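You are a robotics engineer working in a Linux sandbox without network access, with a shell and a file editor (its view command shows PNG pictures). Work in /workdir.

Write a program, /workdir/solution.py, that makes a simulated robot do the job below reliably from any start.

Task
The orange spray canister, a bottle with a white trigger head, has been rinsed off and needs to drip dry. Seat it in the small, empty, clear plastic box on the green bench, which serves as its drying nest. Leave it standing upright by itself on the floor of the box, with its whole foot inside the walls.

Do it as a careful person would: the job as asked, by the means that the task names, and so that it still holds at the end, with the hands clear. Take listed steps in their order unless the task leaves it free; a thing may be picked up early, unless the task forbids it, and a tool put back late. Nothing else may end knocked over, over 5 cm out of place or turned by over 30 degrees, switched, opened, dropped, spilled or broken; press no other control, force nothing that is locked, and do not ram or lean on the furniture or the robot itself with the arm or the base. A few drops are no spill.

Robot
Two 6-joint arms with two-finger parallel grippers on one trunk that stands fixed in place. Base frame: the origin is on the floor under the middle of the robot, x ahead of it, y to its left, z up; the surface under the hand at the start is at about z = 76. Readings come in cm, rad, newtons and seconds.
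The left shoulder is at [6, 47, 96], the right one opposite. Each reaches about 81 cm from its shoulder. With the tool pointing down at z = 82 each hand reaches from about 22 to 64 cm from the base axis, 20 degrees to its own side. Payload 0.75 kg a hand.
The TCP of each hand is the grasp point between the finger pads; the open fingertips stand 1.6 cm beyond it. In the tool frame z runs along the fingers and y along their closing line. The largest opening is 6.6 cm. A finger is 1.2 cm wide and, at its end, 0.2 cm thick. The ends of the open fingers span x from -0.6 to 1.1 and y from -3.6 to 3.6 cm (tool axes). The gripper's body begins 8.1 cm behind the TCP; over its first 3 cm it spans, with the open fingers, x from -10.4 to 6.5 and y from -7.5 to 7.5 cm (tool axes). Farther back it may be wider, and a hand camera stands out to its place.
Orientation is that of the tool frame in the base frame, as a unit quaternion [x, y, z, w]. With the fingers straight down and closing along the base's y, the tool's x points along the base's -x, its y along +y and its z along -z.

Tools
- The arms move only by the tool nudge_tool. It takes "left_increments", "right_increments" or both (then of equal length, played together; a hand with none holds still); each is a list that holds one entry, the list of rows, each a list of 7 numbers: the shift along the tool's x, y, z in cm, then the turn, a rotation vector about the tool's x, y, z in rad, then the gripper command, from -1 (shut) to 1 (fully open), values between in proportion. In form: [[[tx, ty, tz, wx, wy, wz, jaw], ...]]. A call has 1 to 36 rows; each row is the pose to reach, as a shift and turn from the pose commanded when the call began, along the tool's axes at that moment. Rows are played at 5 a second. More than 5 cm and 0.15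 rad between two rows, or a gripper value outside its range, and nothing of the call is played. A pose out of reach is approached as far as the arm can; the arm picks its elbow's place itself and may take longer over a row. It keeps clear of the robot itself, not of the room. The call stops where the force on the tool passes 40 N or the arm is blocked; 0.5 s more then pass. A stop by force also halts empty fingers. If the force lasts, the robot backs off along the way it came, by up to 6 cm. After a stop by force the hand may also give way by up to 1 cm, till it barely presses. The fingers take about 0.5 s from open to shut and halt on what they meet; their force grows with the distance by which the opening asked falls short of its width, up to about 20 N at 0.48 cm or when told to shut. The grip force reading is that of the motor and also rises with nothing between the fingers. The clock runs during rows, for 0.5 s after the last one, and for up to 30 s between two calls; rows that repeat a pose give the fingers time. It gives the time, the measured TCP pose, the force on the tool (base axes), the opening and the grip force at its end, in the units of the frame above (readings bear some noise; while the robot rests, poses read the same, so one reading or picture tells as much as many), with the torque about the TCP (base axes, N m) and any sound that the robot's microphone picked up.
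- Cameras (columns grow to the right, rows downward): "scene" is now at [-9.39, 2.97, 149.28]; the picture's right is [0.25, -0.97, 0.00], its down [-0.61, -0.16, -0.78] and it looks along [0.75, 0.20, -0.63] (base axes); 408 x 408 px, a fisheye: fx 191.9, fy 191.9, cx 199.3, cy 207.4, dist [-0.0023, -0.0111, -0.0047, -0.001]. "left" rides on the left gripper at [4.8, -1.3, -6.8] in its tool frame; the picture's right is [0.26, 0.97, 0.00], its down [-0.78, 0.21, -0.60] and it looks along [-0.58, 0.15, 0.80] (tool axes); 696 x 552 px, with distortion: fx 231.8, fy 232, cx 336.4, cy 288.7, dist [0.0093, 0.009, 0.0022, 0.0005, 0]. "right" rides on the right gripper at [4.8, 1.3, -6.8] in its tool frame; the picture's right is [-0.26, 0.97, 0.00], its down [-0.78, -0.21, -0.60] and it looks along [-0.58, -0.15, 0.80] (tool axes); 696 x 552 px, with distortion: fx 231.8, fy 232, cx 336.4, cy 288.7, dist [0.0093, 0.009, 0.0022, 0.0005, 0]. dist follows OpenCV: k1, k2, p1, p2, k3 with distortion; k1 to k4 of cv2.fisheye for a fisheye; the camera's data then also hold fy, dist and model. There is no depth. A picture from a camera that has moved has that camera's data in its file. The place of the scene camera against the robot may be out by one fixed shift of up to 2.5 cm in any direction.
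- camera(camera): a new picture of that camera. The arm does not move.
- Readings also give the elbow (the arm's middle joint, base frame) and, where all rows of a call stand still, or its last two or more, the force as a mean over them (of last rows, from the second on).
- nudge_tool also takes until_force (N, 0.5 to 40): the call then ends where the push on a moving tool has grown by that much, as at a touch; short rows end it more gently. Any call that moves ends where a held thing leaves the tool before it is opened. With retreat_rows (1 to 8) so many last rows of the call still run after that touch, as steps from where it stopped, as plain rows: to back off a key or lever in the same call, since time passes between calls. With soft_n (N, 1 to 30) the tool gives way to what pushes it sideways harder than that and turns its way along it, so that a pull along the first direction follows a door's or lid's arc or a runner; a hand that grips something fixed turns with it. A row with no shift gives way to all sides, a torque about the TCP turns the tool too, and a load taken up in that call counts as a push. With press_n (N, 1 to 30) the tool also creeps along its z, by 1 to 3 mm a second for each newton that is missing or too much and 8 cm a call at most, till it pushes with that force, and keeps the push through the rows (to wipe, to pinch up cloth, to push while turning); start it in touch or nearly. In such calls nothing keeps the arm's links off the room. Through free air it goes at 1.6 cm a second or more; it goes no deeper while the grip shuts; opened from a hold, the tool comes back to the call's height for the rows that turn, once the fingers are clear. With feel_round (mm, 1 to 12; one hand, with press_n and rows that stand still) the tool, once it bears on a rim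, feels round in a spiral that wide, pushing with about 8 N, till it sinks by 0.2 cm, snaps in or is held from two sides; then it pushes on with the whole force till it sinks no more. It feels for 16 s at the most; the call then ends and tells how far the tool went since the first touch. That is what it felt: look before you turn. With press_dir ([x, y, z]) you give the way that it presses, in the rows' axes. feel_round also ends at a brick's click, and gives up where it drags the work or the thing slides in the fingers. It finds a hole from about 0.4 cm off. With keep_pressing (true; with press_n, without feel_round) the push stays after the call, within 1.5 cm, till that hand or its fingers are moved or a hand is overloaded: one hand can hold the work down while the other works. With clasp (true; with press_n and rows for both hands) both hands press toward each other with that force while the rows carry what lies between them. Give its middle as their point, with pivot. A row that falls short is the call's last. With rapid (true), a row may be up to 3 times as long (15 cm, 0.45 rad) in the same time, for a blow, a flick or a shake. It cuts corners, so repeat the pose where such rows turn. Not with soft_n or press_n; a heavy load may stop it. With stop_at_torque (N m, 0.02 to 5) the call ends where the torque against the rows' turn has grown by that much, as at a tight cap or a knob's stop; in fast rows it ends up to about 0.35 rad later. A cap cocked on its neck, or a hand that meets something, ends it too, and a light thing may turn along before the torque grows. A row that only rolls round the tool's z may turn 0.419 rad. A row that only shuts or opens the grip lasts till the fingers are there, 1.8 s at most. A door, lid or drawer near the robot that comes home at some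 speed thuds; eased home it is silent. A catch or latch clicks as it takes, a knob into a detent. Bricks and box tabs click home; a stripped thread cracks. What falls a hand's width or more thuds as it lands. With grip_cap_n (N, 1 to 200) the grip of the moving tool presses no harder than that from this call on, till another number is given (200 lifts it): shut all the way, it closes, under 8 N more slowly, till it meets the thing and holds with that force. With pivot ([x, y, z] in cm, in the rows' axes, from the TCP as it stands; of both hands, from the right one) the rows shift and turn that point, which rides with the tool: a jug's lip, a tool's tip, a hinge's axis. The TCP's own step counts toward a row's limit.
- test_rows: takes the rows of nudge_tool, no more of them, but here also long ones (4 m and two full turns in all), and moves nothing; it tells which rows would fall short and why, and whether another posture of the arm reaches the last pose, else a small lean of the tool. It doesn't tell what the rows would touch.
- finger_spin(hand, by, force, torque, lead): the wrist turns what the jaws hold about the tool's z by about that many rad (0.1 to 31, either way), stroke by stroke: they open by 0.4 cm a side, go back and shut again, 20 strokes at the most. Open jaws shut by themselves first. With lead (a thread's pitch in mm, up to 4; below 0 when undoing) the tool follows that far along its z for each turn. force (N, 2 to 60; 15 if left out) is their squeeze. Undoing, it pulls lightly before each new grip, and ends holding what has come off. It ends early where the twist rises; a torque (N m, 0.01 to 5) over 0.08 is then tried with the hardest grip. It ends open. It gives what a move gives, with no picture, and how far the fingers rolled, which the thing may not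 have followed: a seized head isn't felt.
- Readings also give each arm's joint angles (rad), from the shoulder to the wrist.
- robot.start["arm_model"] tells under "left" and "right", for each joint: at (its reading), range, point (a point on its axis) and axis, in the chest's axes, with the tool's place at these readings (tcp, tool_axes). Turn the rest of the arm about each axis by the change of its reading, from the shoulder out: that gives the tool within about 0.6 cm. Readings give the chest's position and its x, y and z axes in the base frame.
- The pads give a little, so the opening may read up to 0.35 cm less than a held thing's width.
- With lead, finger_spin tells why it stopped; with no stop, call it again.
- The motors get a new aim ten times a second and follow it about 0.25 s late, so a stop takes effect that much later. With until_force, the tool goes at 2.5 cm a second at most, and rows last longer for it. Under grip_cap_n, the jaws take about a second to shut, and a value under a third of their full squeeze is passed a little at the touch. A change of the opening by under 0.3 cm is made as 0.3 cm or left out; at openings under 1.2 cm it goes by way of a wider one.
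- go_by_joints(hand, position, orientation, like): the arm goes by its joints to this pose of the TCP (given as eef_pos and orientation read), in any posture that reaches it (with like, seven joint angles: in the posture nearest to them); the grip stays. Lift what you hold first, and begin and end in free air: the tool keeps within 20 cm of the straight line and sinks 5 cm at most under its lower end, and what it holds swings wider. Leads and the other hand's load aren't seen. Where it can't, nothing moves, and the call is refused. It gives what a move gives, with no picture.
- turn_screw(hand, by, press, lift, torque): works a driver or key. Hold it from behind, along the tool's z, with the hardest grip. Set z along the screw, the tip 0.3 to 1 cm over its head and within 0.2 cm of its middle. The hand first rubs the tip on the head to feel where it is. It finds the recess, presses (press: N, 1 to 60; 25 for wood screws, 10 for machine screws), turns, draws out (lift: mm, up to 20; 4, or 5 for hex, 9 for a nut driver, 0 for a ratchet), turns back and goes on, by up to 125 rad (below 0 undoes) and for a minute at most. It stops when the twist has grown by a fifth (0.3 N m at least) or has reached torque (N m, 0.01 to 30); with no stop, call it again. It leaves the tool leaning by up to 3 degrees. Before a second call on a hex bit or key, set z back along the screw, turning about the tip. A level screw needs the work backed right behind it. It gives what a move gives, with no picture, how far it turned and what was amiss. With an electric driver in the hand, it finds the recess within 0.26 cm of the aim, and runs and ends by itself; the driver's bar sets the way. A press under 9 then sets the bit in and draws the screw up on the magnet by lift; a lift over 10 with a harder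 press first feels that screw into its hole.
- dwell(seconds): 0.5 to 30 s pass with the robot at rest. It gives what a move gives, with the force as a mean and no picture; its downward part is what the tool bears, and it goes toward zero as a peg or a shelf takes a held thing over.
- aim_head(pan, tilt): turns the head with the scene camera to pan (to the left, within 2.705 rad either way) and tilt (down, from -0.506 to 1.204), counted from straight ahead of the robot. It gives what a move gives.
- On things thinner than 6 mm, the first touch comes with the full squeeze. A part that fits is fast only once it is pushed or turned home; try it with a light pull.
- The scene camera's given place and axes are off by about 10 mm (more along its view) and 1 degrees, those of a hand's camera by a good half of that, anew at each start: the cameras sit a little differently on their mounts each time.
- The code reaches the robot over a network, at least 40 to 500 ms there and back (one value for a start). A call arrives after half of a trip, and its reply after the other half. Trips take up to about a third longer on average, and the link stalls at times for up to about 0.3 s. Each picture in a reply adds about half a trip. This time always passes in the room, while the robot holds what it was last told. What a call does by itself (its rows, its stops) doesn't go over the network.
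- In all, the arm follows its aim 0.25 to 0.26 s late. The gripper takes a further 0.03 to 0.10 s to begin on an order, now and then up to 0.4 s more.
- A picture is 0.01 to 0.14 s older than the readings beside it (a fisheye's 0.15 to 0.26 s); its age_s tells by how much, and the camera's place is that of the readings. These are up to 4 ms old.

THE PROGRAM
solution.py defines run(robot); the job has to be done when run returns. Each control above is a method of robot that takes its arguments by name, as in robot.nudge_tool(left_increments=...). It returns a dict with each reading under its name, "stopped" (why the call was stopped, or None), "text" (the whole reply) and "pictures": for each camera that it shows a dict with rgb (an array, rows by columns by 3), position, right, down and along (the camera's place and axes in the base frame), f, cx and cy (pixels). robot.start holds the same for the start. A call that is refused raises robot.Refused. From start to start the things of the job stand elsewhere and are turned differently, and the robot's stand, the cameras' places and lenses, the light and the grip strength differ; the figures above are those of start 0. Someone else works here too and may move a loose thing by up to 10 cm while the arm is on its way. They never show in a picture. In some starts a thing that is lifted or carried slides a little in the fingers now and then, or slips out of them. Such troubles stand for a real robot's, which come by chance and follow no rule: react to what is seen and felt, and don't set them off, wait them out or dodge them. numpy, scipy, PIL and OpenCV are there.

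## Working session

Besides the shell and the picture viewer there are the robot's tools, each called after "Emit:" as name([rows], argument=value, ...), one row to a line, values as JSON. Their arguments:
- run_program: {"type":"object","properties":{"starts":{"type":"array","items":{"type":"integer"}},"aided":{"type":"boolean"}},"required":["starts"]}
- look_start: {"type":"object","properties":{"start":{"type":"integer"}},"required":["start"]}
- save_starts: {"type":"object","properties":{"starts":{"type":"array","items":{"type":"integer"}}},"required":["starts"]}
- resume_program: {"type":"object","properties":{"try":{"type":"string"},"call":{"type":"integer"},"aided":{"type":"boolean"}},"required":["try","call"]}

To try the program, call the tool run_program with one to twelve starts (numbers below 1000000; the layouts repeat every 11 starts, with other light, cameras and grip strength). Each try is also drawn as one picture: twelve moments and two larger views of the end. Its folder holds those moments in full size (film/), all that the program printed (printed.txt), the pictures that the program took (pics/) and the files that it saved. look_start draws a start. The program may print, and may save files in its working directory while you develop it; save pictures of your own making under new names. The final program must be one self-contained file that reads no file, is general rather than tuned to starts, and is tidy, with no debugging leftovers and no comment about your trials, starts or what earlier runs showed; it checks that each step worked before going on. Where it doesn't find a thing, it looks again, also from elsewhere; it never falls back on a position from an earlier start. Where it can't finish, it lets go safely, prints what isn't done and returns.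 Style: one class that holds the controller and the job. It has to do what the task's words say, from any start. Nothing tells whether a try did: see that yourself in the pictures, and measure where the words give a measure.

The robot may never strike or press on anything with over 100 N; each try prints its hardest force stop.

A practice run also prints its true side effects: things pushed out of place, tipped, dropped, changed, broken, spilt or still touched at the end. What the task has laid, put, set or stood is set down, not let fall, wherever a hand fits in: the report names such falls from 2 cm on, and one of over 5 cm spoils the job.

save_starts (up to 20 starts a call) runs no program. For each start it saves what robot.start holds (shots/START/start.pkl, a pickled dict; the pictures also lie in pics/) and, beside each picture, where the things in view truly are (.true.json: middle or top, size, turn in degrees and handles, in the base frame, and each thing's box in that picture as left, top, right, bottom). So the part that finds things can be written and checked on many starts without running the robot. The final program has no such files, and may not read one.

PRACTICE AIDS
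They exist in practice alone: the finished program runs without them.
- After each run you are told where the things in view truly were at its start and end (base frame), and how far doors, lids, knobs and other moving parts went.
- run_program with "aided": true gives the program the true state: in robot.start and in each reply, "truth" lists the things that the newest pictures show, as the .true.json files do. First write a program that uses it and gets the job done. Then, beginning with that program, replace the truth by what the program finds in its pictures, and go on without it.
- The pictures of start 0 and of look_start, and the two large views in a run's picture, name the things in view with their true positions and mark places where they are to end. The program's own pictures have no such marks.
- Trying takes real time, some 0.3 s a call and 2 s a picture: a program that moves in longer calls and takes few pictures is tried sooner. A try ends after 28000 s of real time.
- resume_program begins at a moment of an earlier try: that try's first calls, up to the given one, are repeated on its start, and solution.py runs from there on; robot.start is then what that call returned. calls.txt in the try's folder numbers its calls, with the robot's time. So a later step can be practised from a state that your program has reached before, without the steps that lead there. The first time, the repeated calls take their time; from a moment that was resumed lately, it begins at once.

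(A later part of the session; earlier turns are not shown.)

Emit:
run_program(starts=[33,34,35,36,37,38,39,40,41,42,43], aided=true)

```text
start 33: the program ran to its end; ended at 69 s after 58 calls; force stops 0; side effects: none; picture: runs/012_start33/film.png
truly, at the start (base frame, cm): glue remover spray middle [32.4, 23.9, 87.2], turned 116.0 degrees; sample box top [33.0, -5.0, 76.4], turned -90.0 degrees; glue remover spray trigger middle [33.7, 21.2, 94.0], turned to -0.0 degrees (shut 0.0, open 20.0); clear lidded box middle [33.0, -5.0, 79.0], turned -90.0 degrees; plastic cover middle [49.9, 24.4, 77.6], turned -94.0 degrees; plastic cover middle [51.3, 24.2, 77.6], turned -94.0 degrees; plastic cover middle [52.8, 24.1, 77.6], turned -94.0 degrees; plastic cover middle [54.3, 24.3, 77.6], turned -94.0 degrees; plastic cover middle [49.8, 8.0, 77.6], turned -90.0 degrees; plastic cover middle [55.8, 24.1, 77.6], turned -94.0 degrees; hand roller middle [51.0, -13.8, 77.2], turned -90.0 degrees; plastic cover middle [51.3, 8.1, 77.6], turned -90.0 degrees; plastic cover middle [57.2, 23.8, 77.6], turned -94.0 degrees; grooved jig number 7 middle [56.5, 24.0, 76.8], turned -94.0 degrees; plastic cover middle [52.8, 8.0, 77.6], turned -90.0 degrees; chipped cover middle [58.8, 24.4, 77.6], turned -94.0 degrees
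truly, at the end (base frame, cm): glue remover spray middle [33.3, -5.7, 87.6], turned 94.0 degrees; sample box top [33.0, -5.0, 76.4], turned -90.0 degrees; glue remover spray trigger middle [33.6, -8.8, 94.4], turned to -0.0 degrees (shut 0.0, open 20.0); roller wheel middle [51.0, -20.0, 77.5], turned to 0.4 degrees (shut 0.0, open 360.0); clear lidded box middle [33.0, -5.0, 79.0], turned -90.0 degrees; hand roller middle [51.0, -13.8, 77.2], turned -90.0 degrees; plastic cover middle [49.8, 8.0, 77.6], turned -90.0 degrees; plastic cover middle [51.3, 8.1, 77.6], turned -90.0 degrees; press ram middle [62.0, -38.0, 87.5], slid to 0.0 (shut 0.0, open 2.8); plastic cover middle [52.8, 8.0, 77.6], turned -90.0 degrees; clear key middle [61.0, -12.2, 78.6], slid to -0.0 (shut 0.0, open 0.2); plastic cover middle [54.3, 8.0, 77.6], turned -90.0 degrees; plastic cover middle [55.8, 7.8, 77.6], turned -90.0 degrees; plus-one key middle [61.0, -8.3, 78.6], slid to -0.0 (shut 0.0, open 0.2); plastic cover middle [57.2, 7.9, 77.6], turned -90.0 degrees; grooved jig number 6 middle [56.5, 8.0, 76.8], turned -90.0 degrees
truly, parts that move: glue remover spray trigger turns from 0 (shut) to 20 (open) degrees: -0 at the start, -0 to -0 on the way, -0 at the end; roller wheel turns from 0 (shut) to 360 (open) degrees: 0.4 at the start, 0.4 to 0.4 on the way, 0.4 at the end; clear key slides from 0 (shut) to 2 (open) mm: -0 at the start, -0 to -0 on the way, -0 at the end; plus-one key slides from 0 (shut) to 2 (open) mm: -0 at the start, -0 to -0 on the way, -0 at the end; press ram slides from 0 (shut) to 28 (open) mm: 0 at the start, 0 to 0 on the way, 0 at the end; press lever turns from 0 (shut) to 80 (open) degrees: -0 at the start, -0 to -0 on the way, -0 at the end;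 second tape reel turns from 0 (shut) to 360 (open) degrees: 0 at the start, 0 to 0 on the way, 0 at the end
The bottle stands upright in the box.

start 34: the program ran to its end; ended at 124 s after 103 calls; force stops 0; side effects: none; picture: runs/012_start34/film.png
truly, at the start (base frame, cm): glue remover spray middle [40.4, 6.4, 87.2], turned 144.0 degrees; sample box top [38.0, -10.0, 76.4], turned -90.0 degrees; clear lidded box middle [38.0, -10.0, 79.0], turned -90.0 degrees; roller wheel middle [56.0, -25.0, 77.5], turned to 0.4 degrees (shut 0.0, open 360.0); hand roller middle [56.0, -18.7, 77.2], turned -90.0 degrees; press lever middle [65.9, -47.0, 107.8], turned to -0.0 degrees (shut 0.0, open 80.0); plastic cover middle [54.9, 19.4, 77.6], turned -94.0 degrees; clear key middle [66.0, -17.2, 78.6], slid to -0.0 (shut 0.0, open 0.2); press ram middle [67.0, -43.0, 87.5], slid to 0.0 (shut 0.0, open 2.8); plastic cover middle [56.3, 19.2, 77.6], turned -94.0 degrees; plus-one key middle [66.0, -13.3, 78.6], slid to -0.0 (shut 0.0, open 0.2); plastic cover middle [57.8, 19.1, 77.6], turned -94.0 degrees; plastic cover middle [54.8, 3.0, 77.6], turned -90.0 degrees; strip counter middle [68.0, -15.0, 77.3], turned -90.0 degrees; plastic cover middle [56.3, 3.1, 77.6], turned -90.0 degrees; plastic cover middle [59.3, 19.3, 77.6], turned -94.0 degrees
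truly, at the end (base frame, cm): glue remover spray middle [38.5, -10.6, 87.6], turned 87.0 degrees; sample box top [38.0, -10.0, 76.4], turned -90.0 degrees; glue remover spray trigger middle [38.3, -13.7, 94.4], turned to -0.0 degrees (shut 0.0, open 20.0); clear lidded box middle [38.0, -10.0, 79.0], turned -90.0 degrees; plastic cover middle [54.9, 19.4, 77.6], turned -94.0 degrees; plastic cover middle [56.3, 19.2, 77.6], turned -94.0 degrees; plastic cover middle [57.8, 19.1, 77.6], turned -94.0 degrees; plastic cover middle [59.3, 19.3, 77.6], turned -94.0 degrees; hand roller middle [56.0, -18.7, 77.2], turned -90.0 degrees; plastic cover middle [60.8, 19.1, 77.6], turned -94.0 degrees; roller wheel middle [56.0, -25.0, 77.5], turned to 0.4 degrees (shut 0.0, open 360.0); plastic cover middle [62.2, 18.8, 77.6], turned -94.0 degrees; plastic cover middle [54.8, 3.0, 77.6], turned -90.0 degrees; grooved jig number 7 middle [61.5, 19.0, 76.8], turned -94.0 degrees; plastic cover middle [56.3, 3.1, 77.6], turned -90.0 degrees; chipped cover middle [63.8, 19.5, 77.6], turned -94.0 degrees
truly, parts that move: roller wheel turns from 0 (shut) to 360 (open) degrees: 0.4 at the start, 0.4 to 0.4 on the way, 0.4 at the end; press lever turns from 0 (shut) to 80 (open) degrees: -0 at the start, -0 to -0 on the way, -0 at the end; clear key slides from 0 (shut) to 2 (open) mm: -0 at the start, -0 to -0 on the way, -0 at the end; press ram slides from 0 (shut) to 28 (open) mm: 0 at the start, 0 to 0 on the way, 0 at the end; plus-one key slides from 0 (shut) to 2 (open) mm: -0 at the start, -0 to -0 on the way, -0 at the end; glue remover spray trigger turns from 0 (shut) to 20 (open) degrees: -0 at the start, -0 to -0 on the way, -0 at the end
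The bottle stands upright in the box.

start 35: the program ran to its end; ended at 96 s after 55 calls; force stops 0; side effects: none; picture: runs/012_start35/film.png
truly, at the start (base frame, cm): glue remover spray middle [26.0, 20.9, 87.2], turned -142.0 degrees; sample box top [33.0, 0.0, 76.4], turned -90.0 degrees; clear lidded box middle [33.0, 0.0, 79.0], turned -90.0 degrees; plastic cover middle [49.9, 29.4, 77.6], turned -94.0 degrees; plastic cover middle [51.3, 29.2, 77.6], turned -94.0 degrees; hand roller middle [51.0, -8.8, 77.2], turned -90.0 degrees; plastic cover middle [52.8, 29.1, 77.6], turned -94.0 degrees; plastic cover middle [54.3, 29.3, 77.6], turned -94.0 degrees; plastic cover middle [55.8, 29.1, 77.6], turned -94.0 degrees; roller wheel middle [51.0, -15.0, 77.5], turned to 0.4 degrees (shut 0.0, open 360.0); grooved jig number 5 middle [56.5, 45.0, 76.8], turned -87.0 degrees; plastic cover middle [57.2, 28.8, 77.6], turned -94.0 degrees; plastic cover middle [49.8, 13.0, 77.6], turned -90.0 degrees; grooved jig number 7 middle [56.5, 29.0, 76.8], turned -94.0 degrees; chipped cover middle [58.8, 29.4, 77.6], turned -94.0 degrees; plastic cover middle [51.3, 13.1, 77.6], turned -90.0 degrees
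truly, at the end (base frame, cm): glue remover spray middle [33.1, 0.6, 87.6], turned -91.0 degrees; glue remover spray trigger middle [33.1, 3.7, 94.4], turned to -0.0 degrees (shut 0.0, open 20.0); clear lidded box middle [33.0, 0.0, 79.0], turned -90.0 degrees; roller wheel middle [51.0, -15.0, 77.5], turned to 0.4 degrees (shut 0.0, open 360.0); hand roller middle [51.0, -8.8, 77.2], turned -90.0 degrees; plastic cover middle [49.8, 13.0, 77.6], turned -90.0 degrees; plastic cover middle [51.3, 13.1, 77.6], turned -90.0 degrees; plastic cover middle [52.8, 13.0, 77.6], turned -90.0 degrees; plastic cover middle [54.3, 13.0, 77.6], turned -90.0 degrees; press ram middle [62.0, -33.0, 87.5], slid to 0.0 (shut 0.0, open 2.8); plastic cover middle [55.8, 12.8, 77.6], turned -90.0 degrees; clear key middle [61.0, -7.2, 78.6], slid to -0.0 (shut 0.0, open 0.2); plastic cover middle [57.2, 12.9, 77.6], turned -90.0 degrees; grooved jig number 6 middle [56.5, 13.0, 76.8], turned -90.0 degrees; plus-one key middle [61.0, -3.3, 78.6], slid to -0.0 (shut 0.0, open 0.2); plastic cover middle [58.7, 12.9, 77.6], turned -90.0 degrees
truly, parts that move: roller wheel turns from 0 (shut) to 360 (open) degrees: 0.4 at the start, 0.4 to 0.4 on the way, 0.4 at the end; clear key slides from 0 (shut) to 2 (open) mm: -0 at the start, -0 to -0 on the way, -0 at the end; plus-one key slides from 0 (shut) to 2 (open) mm: -0 at the start, -0 to -0 on the way, -0 at the end; press ram slides from 0 (shut) to 28 (open) mm: 0 at the start, 0 to 0 on the way, 0 at the end; glue remover spray trigger turns from 0 (shut) to 20 (open) degrees: -0 at the start, -0 to -0 on the way, -0 at the end; press lever turns from 0 (shut) to 80 (open) degrees: -0 at the start, -0 to -0 on the way, -0 at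 the end
The bottle stands upright in the box.

start 36: the program ran to its end; ended at 148 s after 106 calls; force stops 0; side effects: none; picture: runs/012_start36/film.png
truly, at the start (base frame, cm): glue remover spray middle [34.9, 16.9, 87.2], turned -116.0 degrees; sample box top [43.0, -15.0, 76.4], turned -90.0 degrees; clear lidded box middle [43.0, -15.0, 79.0], turned -90.0 degrees; plastic cover middle [59.9, 14.4, 77.6], turned -94.0 degrees; plastic cover middle [61.3, 14.2, 77.6], turned -94.0 degrees; plastic cover middle [62.8, 14.1, 77.6], turned -94.0 degrees; plastic cover middle [64.3, 14.3, 77.6], turned -94.0 degrees; plastic cover middle [65.8, 14.1, 77.6], turned -94.0 degrees; grooved jig number 5 middle [66.5, 30.0, 76.8], turned -87.0 degrees; grooved jig number 7 middle [66.5, 14.0, 76.8], turned -94.0 degrees; plastic cover middle [67.2, 13.8, 77.6], turned -94.0 degrees; chipped cover middle [68.8, 14.5, 77.6], turned -94.0 degrees; plastic cover middle [59.8, -2.0, 77.6], turned -90.0 degrees; plastic cover middle [61.3, -1.9, 77.6], turned -90.0 degrees; plastic cover middle [62.8, -1.9, 77.6], turned -90.0 degrees; hand roller middle [61.0, -23.7, 77.2], turned -90.0 degrees
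truly, at the end (base frame, cm): glue remover spray middle [42.7, -13.8, 87.6], turned -87.0 degrees; glue remover spray trigger middle [42.5, -10.7, 94.4], turned to -0.0 degrees (shut 0.0, open 20.0); plastic cover middle [59.8, -2.0, 77.6], turned -90.0 degrees; clear lidded box middle [43.0, -15.0, 79.0], turned -90.0 degrees; plastic cover middle [61.3, -1.9, 77.6], turned -90.0 degrees; plastic cover middle [59.9, 14.4, 77.6], turned -94.0 degrees; plastic cover middle [62.8, -1.9, 77.6], turned -90.0 degrees; plastic cover middle [61.3, 14.2, 77.6], turned -94.0 degrees; plastic cover middle [62.8, 14.1, 77.6], turned -94.0 degrees; plastic cover middle [64.3, -1.9, 77.6], turned -90.0 degrees; plastic cover middle [64.3, 14.3, 77.6], turned -94.0 degrees; plastic cover middle [65.8, -2.2, 77.6], turned -90.0 degrees; plastic cover middle [65.8, 14.1, 77.6], turned -94.0 degrees; grooved jig number 6 middle [66.5, -2.0, 76.8], turned -90.0 degrees; plastic cover middle [67.2, -2.1, 77.6], turned -90.0 degrees; grooved jig number 7 middle [66.5, 14.0, 76.8], turned -94.0 degrees
truly, parts that move: roller wheel turns from 0 (shut) to 360 (open) degrees: 0.4 at the start, 0.4 to 0.4 on the way, 0.4 at the end; plus-one key slides from 0 (shut) to 2 (open) mm: -0 at the start, -0 to -0 on the way, -0 at the end; clear key slides from 0 (shut) to 2 (open) mm: -0 at the start, -0 to -0 on the way, -0 at the end; glue remover spray trigger turns from 0 (shut) to 20 (open) degrees: -0 at the start, -0 to -0 on the way, -0 at the end
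The bottle stands upright in the box.

start 37: the program ran to its end; ended at 128 s after 96 calls; force stops 0; side effects: none; picture: runs/012_start37/film.png
truly, at the start (base frame, cm): glue remover spray middle [39.2, 25.1, 87.2], turned 140.0 degrees; sample box top [33.0, 0.0, 76.4], turned -90.0 degrees; clear lidded box middle [33.0, 0.0, 79.0], turned -90.0 degrees; plastic cover middle [49.9, 29.4, 77.6], turned -94.0 degrees; plastic cover middle [49.8, 13.0, 77.6], turned -90.0 degrees; hand roller middle [51.0, -8.8, 77.2], turned -90.0 degrees; plastic cover middle [51.3, 29.2, 77.6], turned -94.0 degrees; plastic cover middle [52.8, 29.1, 77.6], turned -94.0 degrees; plastic cover middle [51.3, 13.1, 77.6], turned -90.0 degrees; plastic cover middle [54.3, 29.3, 77.6], turned -94.0 degrees; plastic cover middle [52.8, 13.0, 77.6], turned -90.0 degrees; plastic cover middle [55.8, 29.1, 77.6], turned -94.0 degrees; roller wheel middle [51.0, -15.0, 77.5], turned to 0.4 degrees (shut 0.0, open 360.0); plastic cover middle [54.3, 13.0, 77.6], turned -90.0 degrees; plastic cover middle [57.2, 28.8, 77.6], turned -94.0 degrees; grooved jig number 7 middle [56.5, 29.0, 76.8], turned -94.0 degrees
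truly, at the end (base frame, cm): glue remover spray middle [32.8, -0.7, 87.6], turned 92.0 degrees; sample box top [33.0, 0.0, 76.4], turned -90.0 degrees; glue remover spray trigger middle [32.9, -3.8, 94.4], turned to -0.0 degrees (shut 0.0, open 20.0); clear lidded box middle [33.0, 0.0, 79.0], turned -90.0 degrees; roller wheel middle [51.0, -15.0, 77.5], turned to 0.4 degrees (shut 0.0, open 360.0); hand roller middle [51.0, -8.8, 77.2], turned -90.0 degrees; plastic cover middle [49.8, 13.0, 77.6], turned -90.0 degrees; plastic cover middle [51.3, 13.1, 77.6], turned -90.0 degrees; plastic cover middle [52.8, 13.0, 77.6], turned -90.0 degrees; press ram middle [62.0, -33.0, 87.5], slid to 0.0 (shut 0.0, open 2.8); plastic cover middle [54.3, 13.0, 77.6], turned -90.0 degrees; plastic cover middle [55.8, 12.8, 77.6], turned -90.0 degrees; clear key middle [61.0, -7.2, 78.6], slid to -0.0 (shut 0.0, open 0.2); grooved jig number 6 middle [56.5, 13.0, 76.8], turned -90.0 degrees; plastic cover middle [57.2, 12.9, 77.6], turned -90.0 degrees; plus-one key middle [61.0, -3.3, 78.6], slid to -0.0 (shut 0.0, open 0.2)
truly, parts that move: roller wheel turns from 0 (shut) to 360 (open) degrees: 0.4 at the start, 0.4 to 0.4 on the way, 0.4 at the end; plus-one key slides from 0 (shut) to 2 (open) mm: -0 at the start, -0 to -0 on the way, -0 at the end; glue remover spray trigger turns from 0 (shut) to 20 (open) degrees: -0 at the start, -0 to -0 on the way, -0 at the end; clear key slides from 0 (shut) to 2 (open) mm: -0 at the start, -0 to -0 on the way, -0 at the end; press ram slides from 0 (shut) to 28 (open) mm: 0 at the start, 0 to 0 on the way, 0 at the end; press lever turns from 0 (shut) to 80 (open) degrees: -0 at the start, -0 to -0 on the way, -0 at the end
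The bottle stands upright in the box.

start 38: the program ran to its end; ended at 121 s after 73 calls; force stops 0; side effects: none; picture: runs/012_start38/film.png
truly, at the start (base frame, cm): glue remover spray middle [26.8, 17.0, 87.2], turned 94.0 degrees; sample box top [33.0, 0.0, 76.4], turned -90.0 degrees; plastic cover middle [49.9, 29.4, 77.6], turned -94.0 degrees; plastic cover middle [51.3, 29.2, 77.6], turned -94.0 degrees; plastic cover middle [52.8, 29.1, 77.6], turned -94.0 degrees; plastic cover middle [54.3, 29.3, 77.6], turned -94.0 degrees; plastic cover middle [55.8, 29.1, 77.6], turned -94.0 degrees; plastic cover middle [57.2, 28.8, 77.6], turned -94.0 degrees; grooved jig number 7 middle [56.5, 29.0, 76.8], turned -94.0 degrees; chipped cover middle [58.8, 29.4, 77.6], turned -94.0 degrees; clear lidded box middle [33.0, 0.0, 79.0], turned -90.0 degrees; grooved jig number 5 middle [56.5, 45.0, 76.8], turned -87.0 degrees; plastic cover middle [49.8, 13.0, 77.6], turned -90.0 degrees; plastic cover middle [51.3, 13.1, 77.6], turned -90.0 degrees; plastic cover middle [52.8, 13.0, 77.6], turned -90.0 degrees; plastic cover middle [54.3, 13.0, 77.6], turned -90.0 degrees
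truly, at the end (base frame, cm): glue remover spray middle [32.9, -1.1, 87.6], turned 90.0 degrees; glue remover spray trigger middle [32.8, -4.1, 94.4], turned to -0.0 degrees (shut 0.0, open 20.0); clear lidded box middle [33.0, 0.0, 79.0], turned -90.0 degrees; roller wheel middle [51.0, -15.0, 77.5], turned to 0.4 degrees (shut 0.0, open 360.0); hand roller middle [51.0, -8.8, 77.2], turned -90.0 degrees; plastic cover middle [49.8, 13.0, 77.6], turned -90.0 degrees; plastic cover middle [51.3, 13.1, 77.6], turned -90.0 degrees; plastic cover middle [52.8, 13.0, 77.6], turned -90.0 degrees; plastic cover middle [54.3, 13.0, 77.6], turned -90.0 degrees; press ram middle [62.0, -33.0, 87.5], slid to 0.0 (shut 0.0, open 2.8); plastic cover middle [55.8, 12.8, 77.6], turned -90.0 degrees; plastic cover middle [57.2, 12.9, 77.6], turned -90.0 degrees; grooved jig number 6 middle [56.5, 13.0, 76.8], turned -90.0 degrees; clear key middle [61.0, -7.2, 78.6], slid to -0.0 (shut 0.0, open 0.2); plastic cover middle [58.7, 12.9, 77.6], turned -90.0 degrees; press lever middle [60.9, -37.0, 107.8], turned to -0.0 degrees (shut 0.0, open 80.0)
truly, parts that move: roller wheel turns from 0 (shut) to 360 (open) degrees: 0.4 at the start, 0.4 to 0.4 on the way, 0.4 at the end; glue remover spray trigger turns from 0 (shut) to 20 (open) degrees: -0 at the start, -0 to -0 on the way, -0 at the end; press ram slides from 0 (shut) to 28 (open) mm: 0 at the start, 0 to 0 on the way, 0 at the end; clear key slides from 0 (shut) to 2 (open) mm: -0 at the start, -0 to -0 on the way, -0 at the end; press lever turns from 0 (shut) to 80 (open) degrees: -0 at the start, -0 to -0 on the way, -0 at the end; plus-one key slides from 0 (shut) to 2 (open) mm: -0 at the start, -0 to -0 on the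 way, -0 at the end; second tape reel turns from 0 (shut) to 360 (open) degrees: 0 at the start, 0 to 0 on the way, 0 at the end
The bottle stands upright in the box.

start 39: the program ran to its end; ended at 80 s after 59 calls; force stops 0; side effects: none; picture: runs/012_start39/film.png
truly, at the start (base frame, cm): glue remover spray middle [32.2, 23.1, 87.2], turned -90.0 degrees; sample box top [33.0, -5.0, 76.4], turned -90.0 degrees; glue remover spray trigger middle [32.2, 26.2, 94.0], turned to -0.0 degrees (shut 0.0, open 20.0); clear lidded box middle [33.0, -5.0, 79.0], turned -90.0 degrees; plastic cover middle [49.9, 24.4, 77.6], turned -94.0 degrees; plastic cover middle [51.3, 24.2, 77.6], turned -94.0 degrees; plastic cover middle [52.8, 24.1, 77.6], turned -94.0 degrees; plastic cover middle [54.3, 24.3, 77.6], turned -94.0 degrees; hand roller middle [51.0, -13.8, 77.2], turned -90.0 degrees; grooved jig number 5 middle [56.5, 40.0, 76.8], turned -87.0 degrees; plastic cover middle [55.8, 24.1, 77.6], turned -94.0 degrees; plastic cover middle [57.2, 23.8, 77.6], turned -94.0 degrees; roller wheel middle [51.0, -20.0, 77.5], turned to 0.4 degrees (shut 0.0, open 360.0); grooved jig number 7 middle [56.5, 24.0, 76.8], turned -94.0 degrees; chipped cover middle [58.8, 24.4, 77.6], turned -94.0 degrees; plastic cover middle [49.8, 8.0, 77.6], turned -90.0 degrees
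truly, at the end (base frame, cm): glue remover spray middle [33.1, -4.3, 87.6], turned -91.0 degrees; sample box top [33.0, -5.0, 76.4], turned -90.0 degrees; glue remover spray trigger middle [33.1, -1.2, 94.4], turned to -0.0 degrees (shut 0.0, open 20.0); roller wheel middle [51.0, -20.0, 77.5], turned to 0.4 degrees (shut 0.0, open 360.0); clear lidded box middle [33.0, -5.0, 79.0], turned -90.0 degrees; hand roller middle [51.0, -13.8, 77.2], turned -90.0 degrees; plastic cover middle [49.8, 8.0, 77.6], turned -90.0 degrees; press ram middle [62.0, -38.0, 87.5], slid to 0.0 (shut 0.0, open 2.8); plastic cover middle [51.3, 8.1, 77.6], turned -90.0 degrees; plastic cover middle [52.8, 8.0, 77.6], turned -90.0 degrees; plastic cover middle [54.3, 8.0, 77.6], turned -90.0 degrees; clear key middle [61.0, -12.2, 78.6], slid to -0.0 (shut 0.0, open 0.2); plastic cover middle [55.8, 7.8, 77.6], turned -90.0 degrees; press lever middle [60.9, -42.0, 107.8], turned to -0.0 degrees (shut 0.0, open 80.0); plus-one key middle [61.0, -8.3, 78.6], slid to -0.0 (shut 0.0, open 0.2); plastic cover middle [57.2, 7.9, 77.6], turned -90.0 degrees
truly, parts that move: glue remover spray trigger turns from 0 (shut) to 20 (open) degrees: -0 at the start, -0 to -0 on the way, -0 at the end; roller wheel turns from 0 (shut) to 360 (open) degrees: 0.4 at the start, 0.4 to 0.4 on the way, 0.4 at the end; clear key slides from 0 (shut) to 2 (open) mm: -0 at the start, -0 to -0 on the way, -0 at the end; plus-one key slides from 0 (shut) to 2 (open) mm: -0 at the start, -0 to -0 on the way, -0 at the end; press ram slides from 0 (shut) to 28 (open) mm: 0 at the start, 0 to 0 on the way, 0 at the end; press lever turns from 0 (shut) to 80 (open) degrees: -0 at the start, -0 to -0 on the way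, -0 at the end
The bottle stands upright in the box.

start 40: the program ran to its end; ended at 96 s after 66 calls; force stops 0; side effects: none; picture: runs/012_start40/film.png
truly, at the start (base frame, cm): glue remover spray middle [28.4, 16.1, 87.2], turned -23.0 degrees; sample box top [33.0, -5.0, 76.4], turned -90.0 degrees; clear lidded box middle [33.0, -5.0, 79.0], turned -90.0 degrees; plastic cover middle [49.9, 24.4, 77.6], turned -94.0 degrees; plastic cover middle [51.3, 24.2, 77.6], turned -94.0 degrees; plastic cover middle [52.8, 24.1, 77.6], turned -94.0 degrees; plastic cover middle [54.3, 24.3, 77.6], turned -94.0 degrees; plastic cover middle [55.8, 24.1, 77.6], turned -94.0 degrees; hand roller middle [51.0, -13.8, 77.2], turned -90.0 degrees; plastic cover middle [57.2, 23.8, 77.6], turned -94.0 degrees; plastic cover middle [52.8, 8.0, 77.6], turned -90.0 degrees; grooved jig number 7 middle [56.5, 24.0, 76.8], turned -94.0 degrees; plastic cover middle [54.3, 8.0, 77.6], turned -90.0 degrees; chipped cover middle [58.8, 24.4, 77.6], turned -94.0 degrees; roller wheel middle [51.0, -20.0, 77.5], turned to 0.4 degrees (shut 0.0, open 360.0); plastic cover middle [55.8, 7.8, 77.6], turned -90.0 degrees
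truly, at the end (base frame, cm): glue remover spray middle [33.1, -4.1, 87.6], turned -92.0 degrees; sample box top [33.0, -5.0, 76.4], turned -90.0 degrees; glue remover spray trigger middle [33.2, -1.0, 94.4], turned to -0.0 degrees (shut 0.0, open 20.0); clear lidded box middle [33.0, -5.0, 79.0], turned -90.0 degrees; roller wheel middle [51.0, -20.0, 77.5], turned to 0.4 degrees (shut 0.0, open 360.0); hand roller middle [51.0, -13.8, 77.2], turned -90.0 degrees; plastic cover middle [49.8, 8.0, 77.6], turned -90.0 degrees; plastic cover middle [51.3, 8.1, 77.6], turned -90.0 degrees; plastic cover middle [52.8, 8.0, 77.6], turned -90.0 degrees; press ram middle [62.0, -38.0, 87.5], slid to 0.0 (shut 0.0, open 2.8); plastic cover middle [54.3, 8.0, 77.6], turned -90.0 degrees; plastic cover middle [55.8, 7.8, 77.6], turned -90.0 degrees; clear key middle [61.0, -12.2, 78.6], slid to -0.0 (shut 0.0, open 0.2); plastic cover middle [57.2, 7.9, 77.6], turned -90.0 degrees; grooved jig number 6 middle [56.5, 8.0, 76.8], turned -90.0 degrees; press lever middle [60.9, -42.0, 107.8], turned to -0.0 degrees (shut 0.0, open 80.0)
truly, parts that move: roller wheel turns from 0 (shut) to 360 (open) degrees: 0.4 at the start, 0.4 to 0.4 on the way, 0.4 at the end; clear key slides from 0 (shut) to 2 (open) mm: -0 at the start, -0 to -0 on the way, -0 at the end; press ram slides from 0 (shut) to 28 (open) mm: 0 at the start, 0 to 0 on the way, 0 at the end; press lever turns from 0 (shut) to 80 (open) degrees: -0 at the start, -0 to -0 on the way, -0 at the end; plus-one key slides from 0 (shut) to 2 (open) mm: -0 at the start, -0 to -0 on the way, -0 at the end; glue remover spray trigger turns from 0 (shut) to 20 (open) degrees: -0 at the start, -0 to -0 on the way, -0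 at the end
The bottle stands upright in the box.

start 41: the program ran to its end; ended at 152 s after 139 calls; force stops 0; side effects: none; picture: runs/012_start41/film.png
truly, at the start (base frame, cm): glue remover spray middle [29.5, 31.9, 87.2], turned 48.0 degrees; sample box top [33.0, 0.0, 76.4], turned -90.0 degrees; clear lidded box middle [33.0, 0.0, 79.0], turned -90.0 degrees; glue remover spray trigger middle [27.5, 29.6, 94.0], turned to -0.0 degrees (shut 0.0, open 20.0); plastic cover middle [49.8, 13.0, 77.6], turned -90.0 degrees; plastic cover middle [51.3, 13.1, 77.6], turned -90.0 degrees; hand roller middle [51.0, -8.7, 77.2], turned -90.0 degrees; plastic cover middle [52.8, 13.1, 77.6], turned -90.0 degrees; plastic cover middle [54.3, 13.1, 77.6], turned -90.0 degrees; plastic cover middle [55.8, 12.8, 77.6], turned -90.0 degrees; roller wheel middle [51.0, -15.0, 77.5], turned to 0.4 degrees (shut 0.0, open 360.0); grooved jig number 6 middle [56.5, 13.0, 76.8], turned -90.0 degrees; plastic cover middle [57.2, 12.9, 77.6], turned -90.0 degrees; plastic cover middle [58.7, 12.9, 77.6], turned -90.0 degrees; plus-one key middle [61.0, -3.3, 78.6], slid to -0.0 (shut 0.0, open 0.2); plastic cover middle [60.2, 13.1, 77.6], turned -90.0 degrees
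truly, at the end (base frame, cm): glue remover spray middle [32.9, -0.8, 87.6], turned 90.0 degrees; sample box top [33.0, 0.0, 76.4], turned -90.0 degrees; glue remover spray trigger middle [32.9, -3.9, 94.4], turned to -0.0 degrees (shut 0.0, open 20.0); clear lidded box middle [33.0, 0.0, 79.0], turned -90.0 degrees; roller wheel middle [51.0, -15.0, 77.5], turned to 0.4 degrees (shut 0.0, open 360.0); hand roller middle [51.0, -8.7, 77.2], turned -90.0 degrees; plastic cover middle [49.8, 13.0, 77.6], turned -90.0 degrees; plastic cover middle [51.3, 13.1, 77.6], turned -90.0 degrees; plastic cover middle [52.8, 13.1, 77.6], turned -90.0 degrees; press ram middle [62.0, -33.0, 87.5], slid to 0.0 (shut 0.0, open 2.8); plastic cover middle [54.3, 13.1, 77.6], turned -90.0 degrees; plastic cover middle [55.8, 12.8, 77.6], turned -90.0 degrees; clear key middle [61.0, -7.2, 78.6], slid to -0.0 (shut 0.0, open 0.2); plastic cover middle [57.2, 12.9, 77.6], turned -90.0 degrees; grooved jig number 6 middle [56.5, 13.0, 76.8], turned -90.0 degrees; plus-one key middle [61.0, -3.3, 78.6], slid to -0.0 (shut 0.0, open 0.2)
truly, parts that move: glue remover spray trigger turns from 0 (shut) to 20 (open) degrees: -0 at the start, -0 to -0 on the way, -0 at the end; roller wheel turns from 0 (shut) to 360 (open) degrees: 0.4 at the start, 0.4 to 0.4 on the way, 0.4 at the end; plus-one key slides from 0 (shut) to 2 (open) mm: -0 at the start, -0 to -0 on the way, -0 at the end; clear key slides from 0 (shut) to 2 (open) mm: -0 at the start, -0 to -0 on the way, -0 at the end; press ram slides from 0 (shut) to 28 (open) mm: 0 at the start, 0 to 0 on the way, 0 at the end; press lever turns from 0 (shut) to 80 (open) degrees: -0 at the start, -0 to -0 on the way, -0 at the end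; second tape reel turns from 0 (shut) to 360 (open) degrees: 0 at the start, 0 to 0 on the way, 0 at the end
Setback: the bottle has slid in the fingers
The bottle stands upright in the box.

start 42: the program ran to its end; ended at 261 s after 199 calls; force stops 0; side effects: none; picture: runs/012_start42/film.png
truly, at the start (base frame, cm): glue remover spray middle [34.0, 18.7, 87.2], turned 7.0 degrees; sample box top [33.0, -5.0, 76.4], turned -90.0 degrees; glue remover spray trigger middle [30.9, 18.4, 94.0], turned to -0.0 degrees (shut 0.0, open 20.0); clear lidded box middle [33.0, -5.0, 79.0], turned -90.0 degrees; hand roller middle [51.0, -13.7, 77.2], turned -90.0 degrees; roller wheel middle [51.0, -20.0, 77.5], turned to 0.4 degrees (shut 0.0, open 360.0); plastic cover middle [49.9, 24.4, 77.6], turned -94.0 degrees; plastic cover middle [51.3, 24.2, 77.6], turned -94.0 degrees; plus-one key middle [61.0, -8.3, 78.6], slid to -0.0 (shut 0.0, open 0.2); clear key middle [61.0, -12.2, 78.6], slid to -0.0 (shut 0.0, open 0.2); plastic cover middle [52.8, 24.1, 77.6], turned -94.0 degrees; grooved jig number 6 middle [56.5, 8.0, 76.8], turned -90.0 degrees; plastic cover middle [54.3, 24.3, 77.6], turned -94.0 degrees; plastic cover middle [55.8, 24.1, 77.6], turned -94.0 degrees; strip counter middle [63.0, -10.0, 77.3], turned -90.0 degrees; plastic cover middle [57.2, 23.8, 77.6], turned -94.0 degrees
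truly, at the end (base frame, cm): glue remover spray middle [32.9, -4.0, 87.6], turned -91.0 degrees; sample box top [33.0, -5.0, 76.4], turned -90.0 degrees; glue remover spray trigger middle [33.0, -0.9, 94.4], turned to -0.0 degrees (shut 0.0, open 20.0); roller wheel middle [51.0, -20.0, 77.5], turned to 0.4 degrees (shut 0.0, open 360.0); clear lidded box middle [33.0, -5.0, 79.0], turned -90.0 degrees; hand roller middle [51.0, -13.7, 77.2], turned -90.0 degrees; plastic cover middle [49.8, 8.0, 77.6], turned -90.0 degrees; press ram middle [62.0, -38.0, 87.5], slid to 0.0 (shut 0.0, open 2.8); plastic cover middle [51.3, 8.1, 77.6], turned -90.0 degrees; plastic cover middle [52.8, 8.1, 77.6], turned -90.0 degrees; clear key middle [61.0, -12.2, 78.6], slid to -0.0 (shut 0.0, open 0.2); plastic cover middle [54.3, 8.1, 77.6], turned -90.0 degrees; plus-one key middle [61.0, -8.3, 78.6], slid to -0.0 (shut 0.0, open 0.2); plastic cover middle [55.8, 7.8, 77.6], turned -90.0 degrees; press lever middle [60.9, -42.0, 107.8], turned to -0.0 degrees (shut 0.0, open 80.0); plastic cover middle [57.2, 7.9, 77.6], turned -90.0 degrees
truly, parts that move: glue remover spray trigger turns from 0 (shut) to 20 (open) degrees: -0 at the start, -0 to -0 on the way, -0 at the end; roller wheel turns from 0 (shut) to 360 (open) degrees: 0.4 at the start, 0.4 to 0.4 on the way, 0.4 at the end; plus-one key slides from 0 (shut) to 2 (open) mm: -0 at the start, -0 to -0 on the way, -0 at the end; clear key slides from 0 (shut) to 2 (open) mm: -0 at the start, -0 to -0 on the way, -0 at the end; press ram slides from 0 (shut) to 28 (open) mm: 0 at the start, 0 to 0 on the way, 0 at the end; press lever turns from 0 (shut) to 80 (open) degrees: -0 at the start, -0 to -0 on the way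, -0 at the end; gram scale tare button slides from 0 (shut) to 2 (open) mm: -0 at the start, -0 to -0 on the way, -0 at the end; second tape reel turns from 0 (shut) to 360 (open) degrees: 0 at the start, 0 to 0 on the way, 0 at the end
Setback: the bottle has slid in the fingers
Setback: the bottle isn't where it was
Setback: the bottle has slid in the fingers
The bottle stands upright in the box.

start 43: the program ran to its end; ended at 106 s after 99 calls; force stops 0; side effects: none; picture: runs/012_start43/film.png
truly, at the start (base frame, cm): glue remover spray middle [36.6, 28.0, 87.2], turned 145.0 degrees; sample box top [33.0, 0.0, 76.4], turned -90.0 degrees; glue remover spray trigger middle [39.1, 26.2, 94.0], turned to -0.0 degrees (shut 0.0, open 20.0); clear lidded box middle [33.0, 0.0, 79.0], turned -90.0 degrees; plastic cover middle [51.3, 29.2, 77.6], turned -94.0 degrees; plastic cover middle [52.8, 29.1, 77.6], turned -94.0 degrees; hand roller middle [51.0, -8.8, 77.2], turned -90.0 degrees; plastic cover middle [54.3, 29.3, 77.6], turned -94.0 degrees; grooved jig number 5 middle [56.5, 45.0, 76.8], turned -87.0 degrees; plastic cover middle [49.8, 13.0, 77.6], turned -90.0 degrees; plastic cover middle [55.8, 29.1, 77.6], turned -94.0 degrees; plastic cover middle [51.3, 13.1, 77.6], turned -90.0 degrees; roller wheel middle [51.0, -15.0, 77.5], turned to 0.4 degrees (shut 0.0, open 360.0); plastic cover middle [57.2, 28.8, 77.6], turned -94.0 degrees; grooved jig number 7 middle [56.5, 29.0, 76.8], turned -94.0 degrees; plastic cover middle [52.8, 13.0, 77.6], turned -90.0 degrees
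truly, at the end (base frame, cm): glue remover spray middle [32.7, -0.9, 87.6], turned 90.0 degrees; sample box top [33.0, 0.0, 76.4], turned -90.0 degrees; glue remover spray trigger middle [32.7, -4.0, 94.4], turned to -0.0 degrees (shut 0.0, open 20.0); clear lidded box middle [33.0, 0.0, 79.0], turned -90.0 degrees; roller wheel middle [51.0, -15.0, 77.5], turned to 0.4 degrees (shut 0.0, open 360.0); hand roller middle [51.0, -8.8, 77.2], turned -90.0 degrees; plastic cover middle [49.8, 13.0, 77.6], turned -90.0 degrees; plastic cover middle [51.3, 13.1, 77.6], turned -90.0 degrees; plastic cover middle [52.8, 13.0, 77.6], turned -90.0 degrees; plastic cover middle [54.3, 13.0, 77.6], turned -90.0 degrees; press ram middle [62.0, -33.0, 87.5], slid to 0.0 (shut 0.0, open 2.8); plastic cover middle [55.8, 12.8, 77.6], turned -90.0 degrees; clear key middle [61.0, -7.2, 78.6], slid to -0.0 (shut 0.0, open 0.2); grooved jig number 6 middle [56.5, 13.0, 76.8], turned -90.0 degrees; plastic cover middle [57.2, 12.9, 77.6], turned -90.0 degrees; plastic cover middle [58.7, 12.9, 77.6], turned -90.0 degrees
truly, parts that move: glue remover spray trigger turns from 0 (shut) to 20 (open) degrees: -0 at the start, -0 to -0 on the way, -0 at the end; roller wheel turns from 0 (shut) to 360 (open) degrees: 0.4 at the start, 0.4 to 0.4 on the way, 0.4 at the end; clear key slides from 0 (shut) to 2 (open) mm: -0 at the start, -0 to -0 on the way, -0 at the end; plus-one key slides from 0 (shut) to 2 (open) mm: -0 at the start, -0 to -0 on the way, -0 at the end; press ram slides from 0 (shut) to 28 (open) mm: 0 at the start, 0 to 0 on the way, 0 at the end; press lever turns from 0 (shut) to 80 (open) degrees: -0 at the start, -0 to -0 on the way, -0 at the end
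The bottle stands upright in the box.
```

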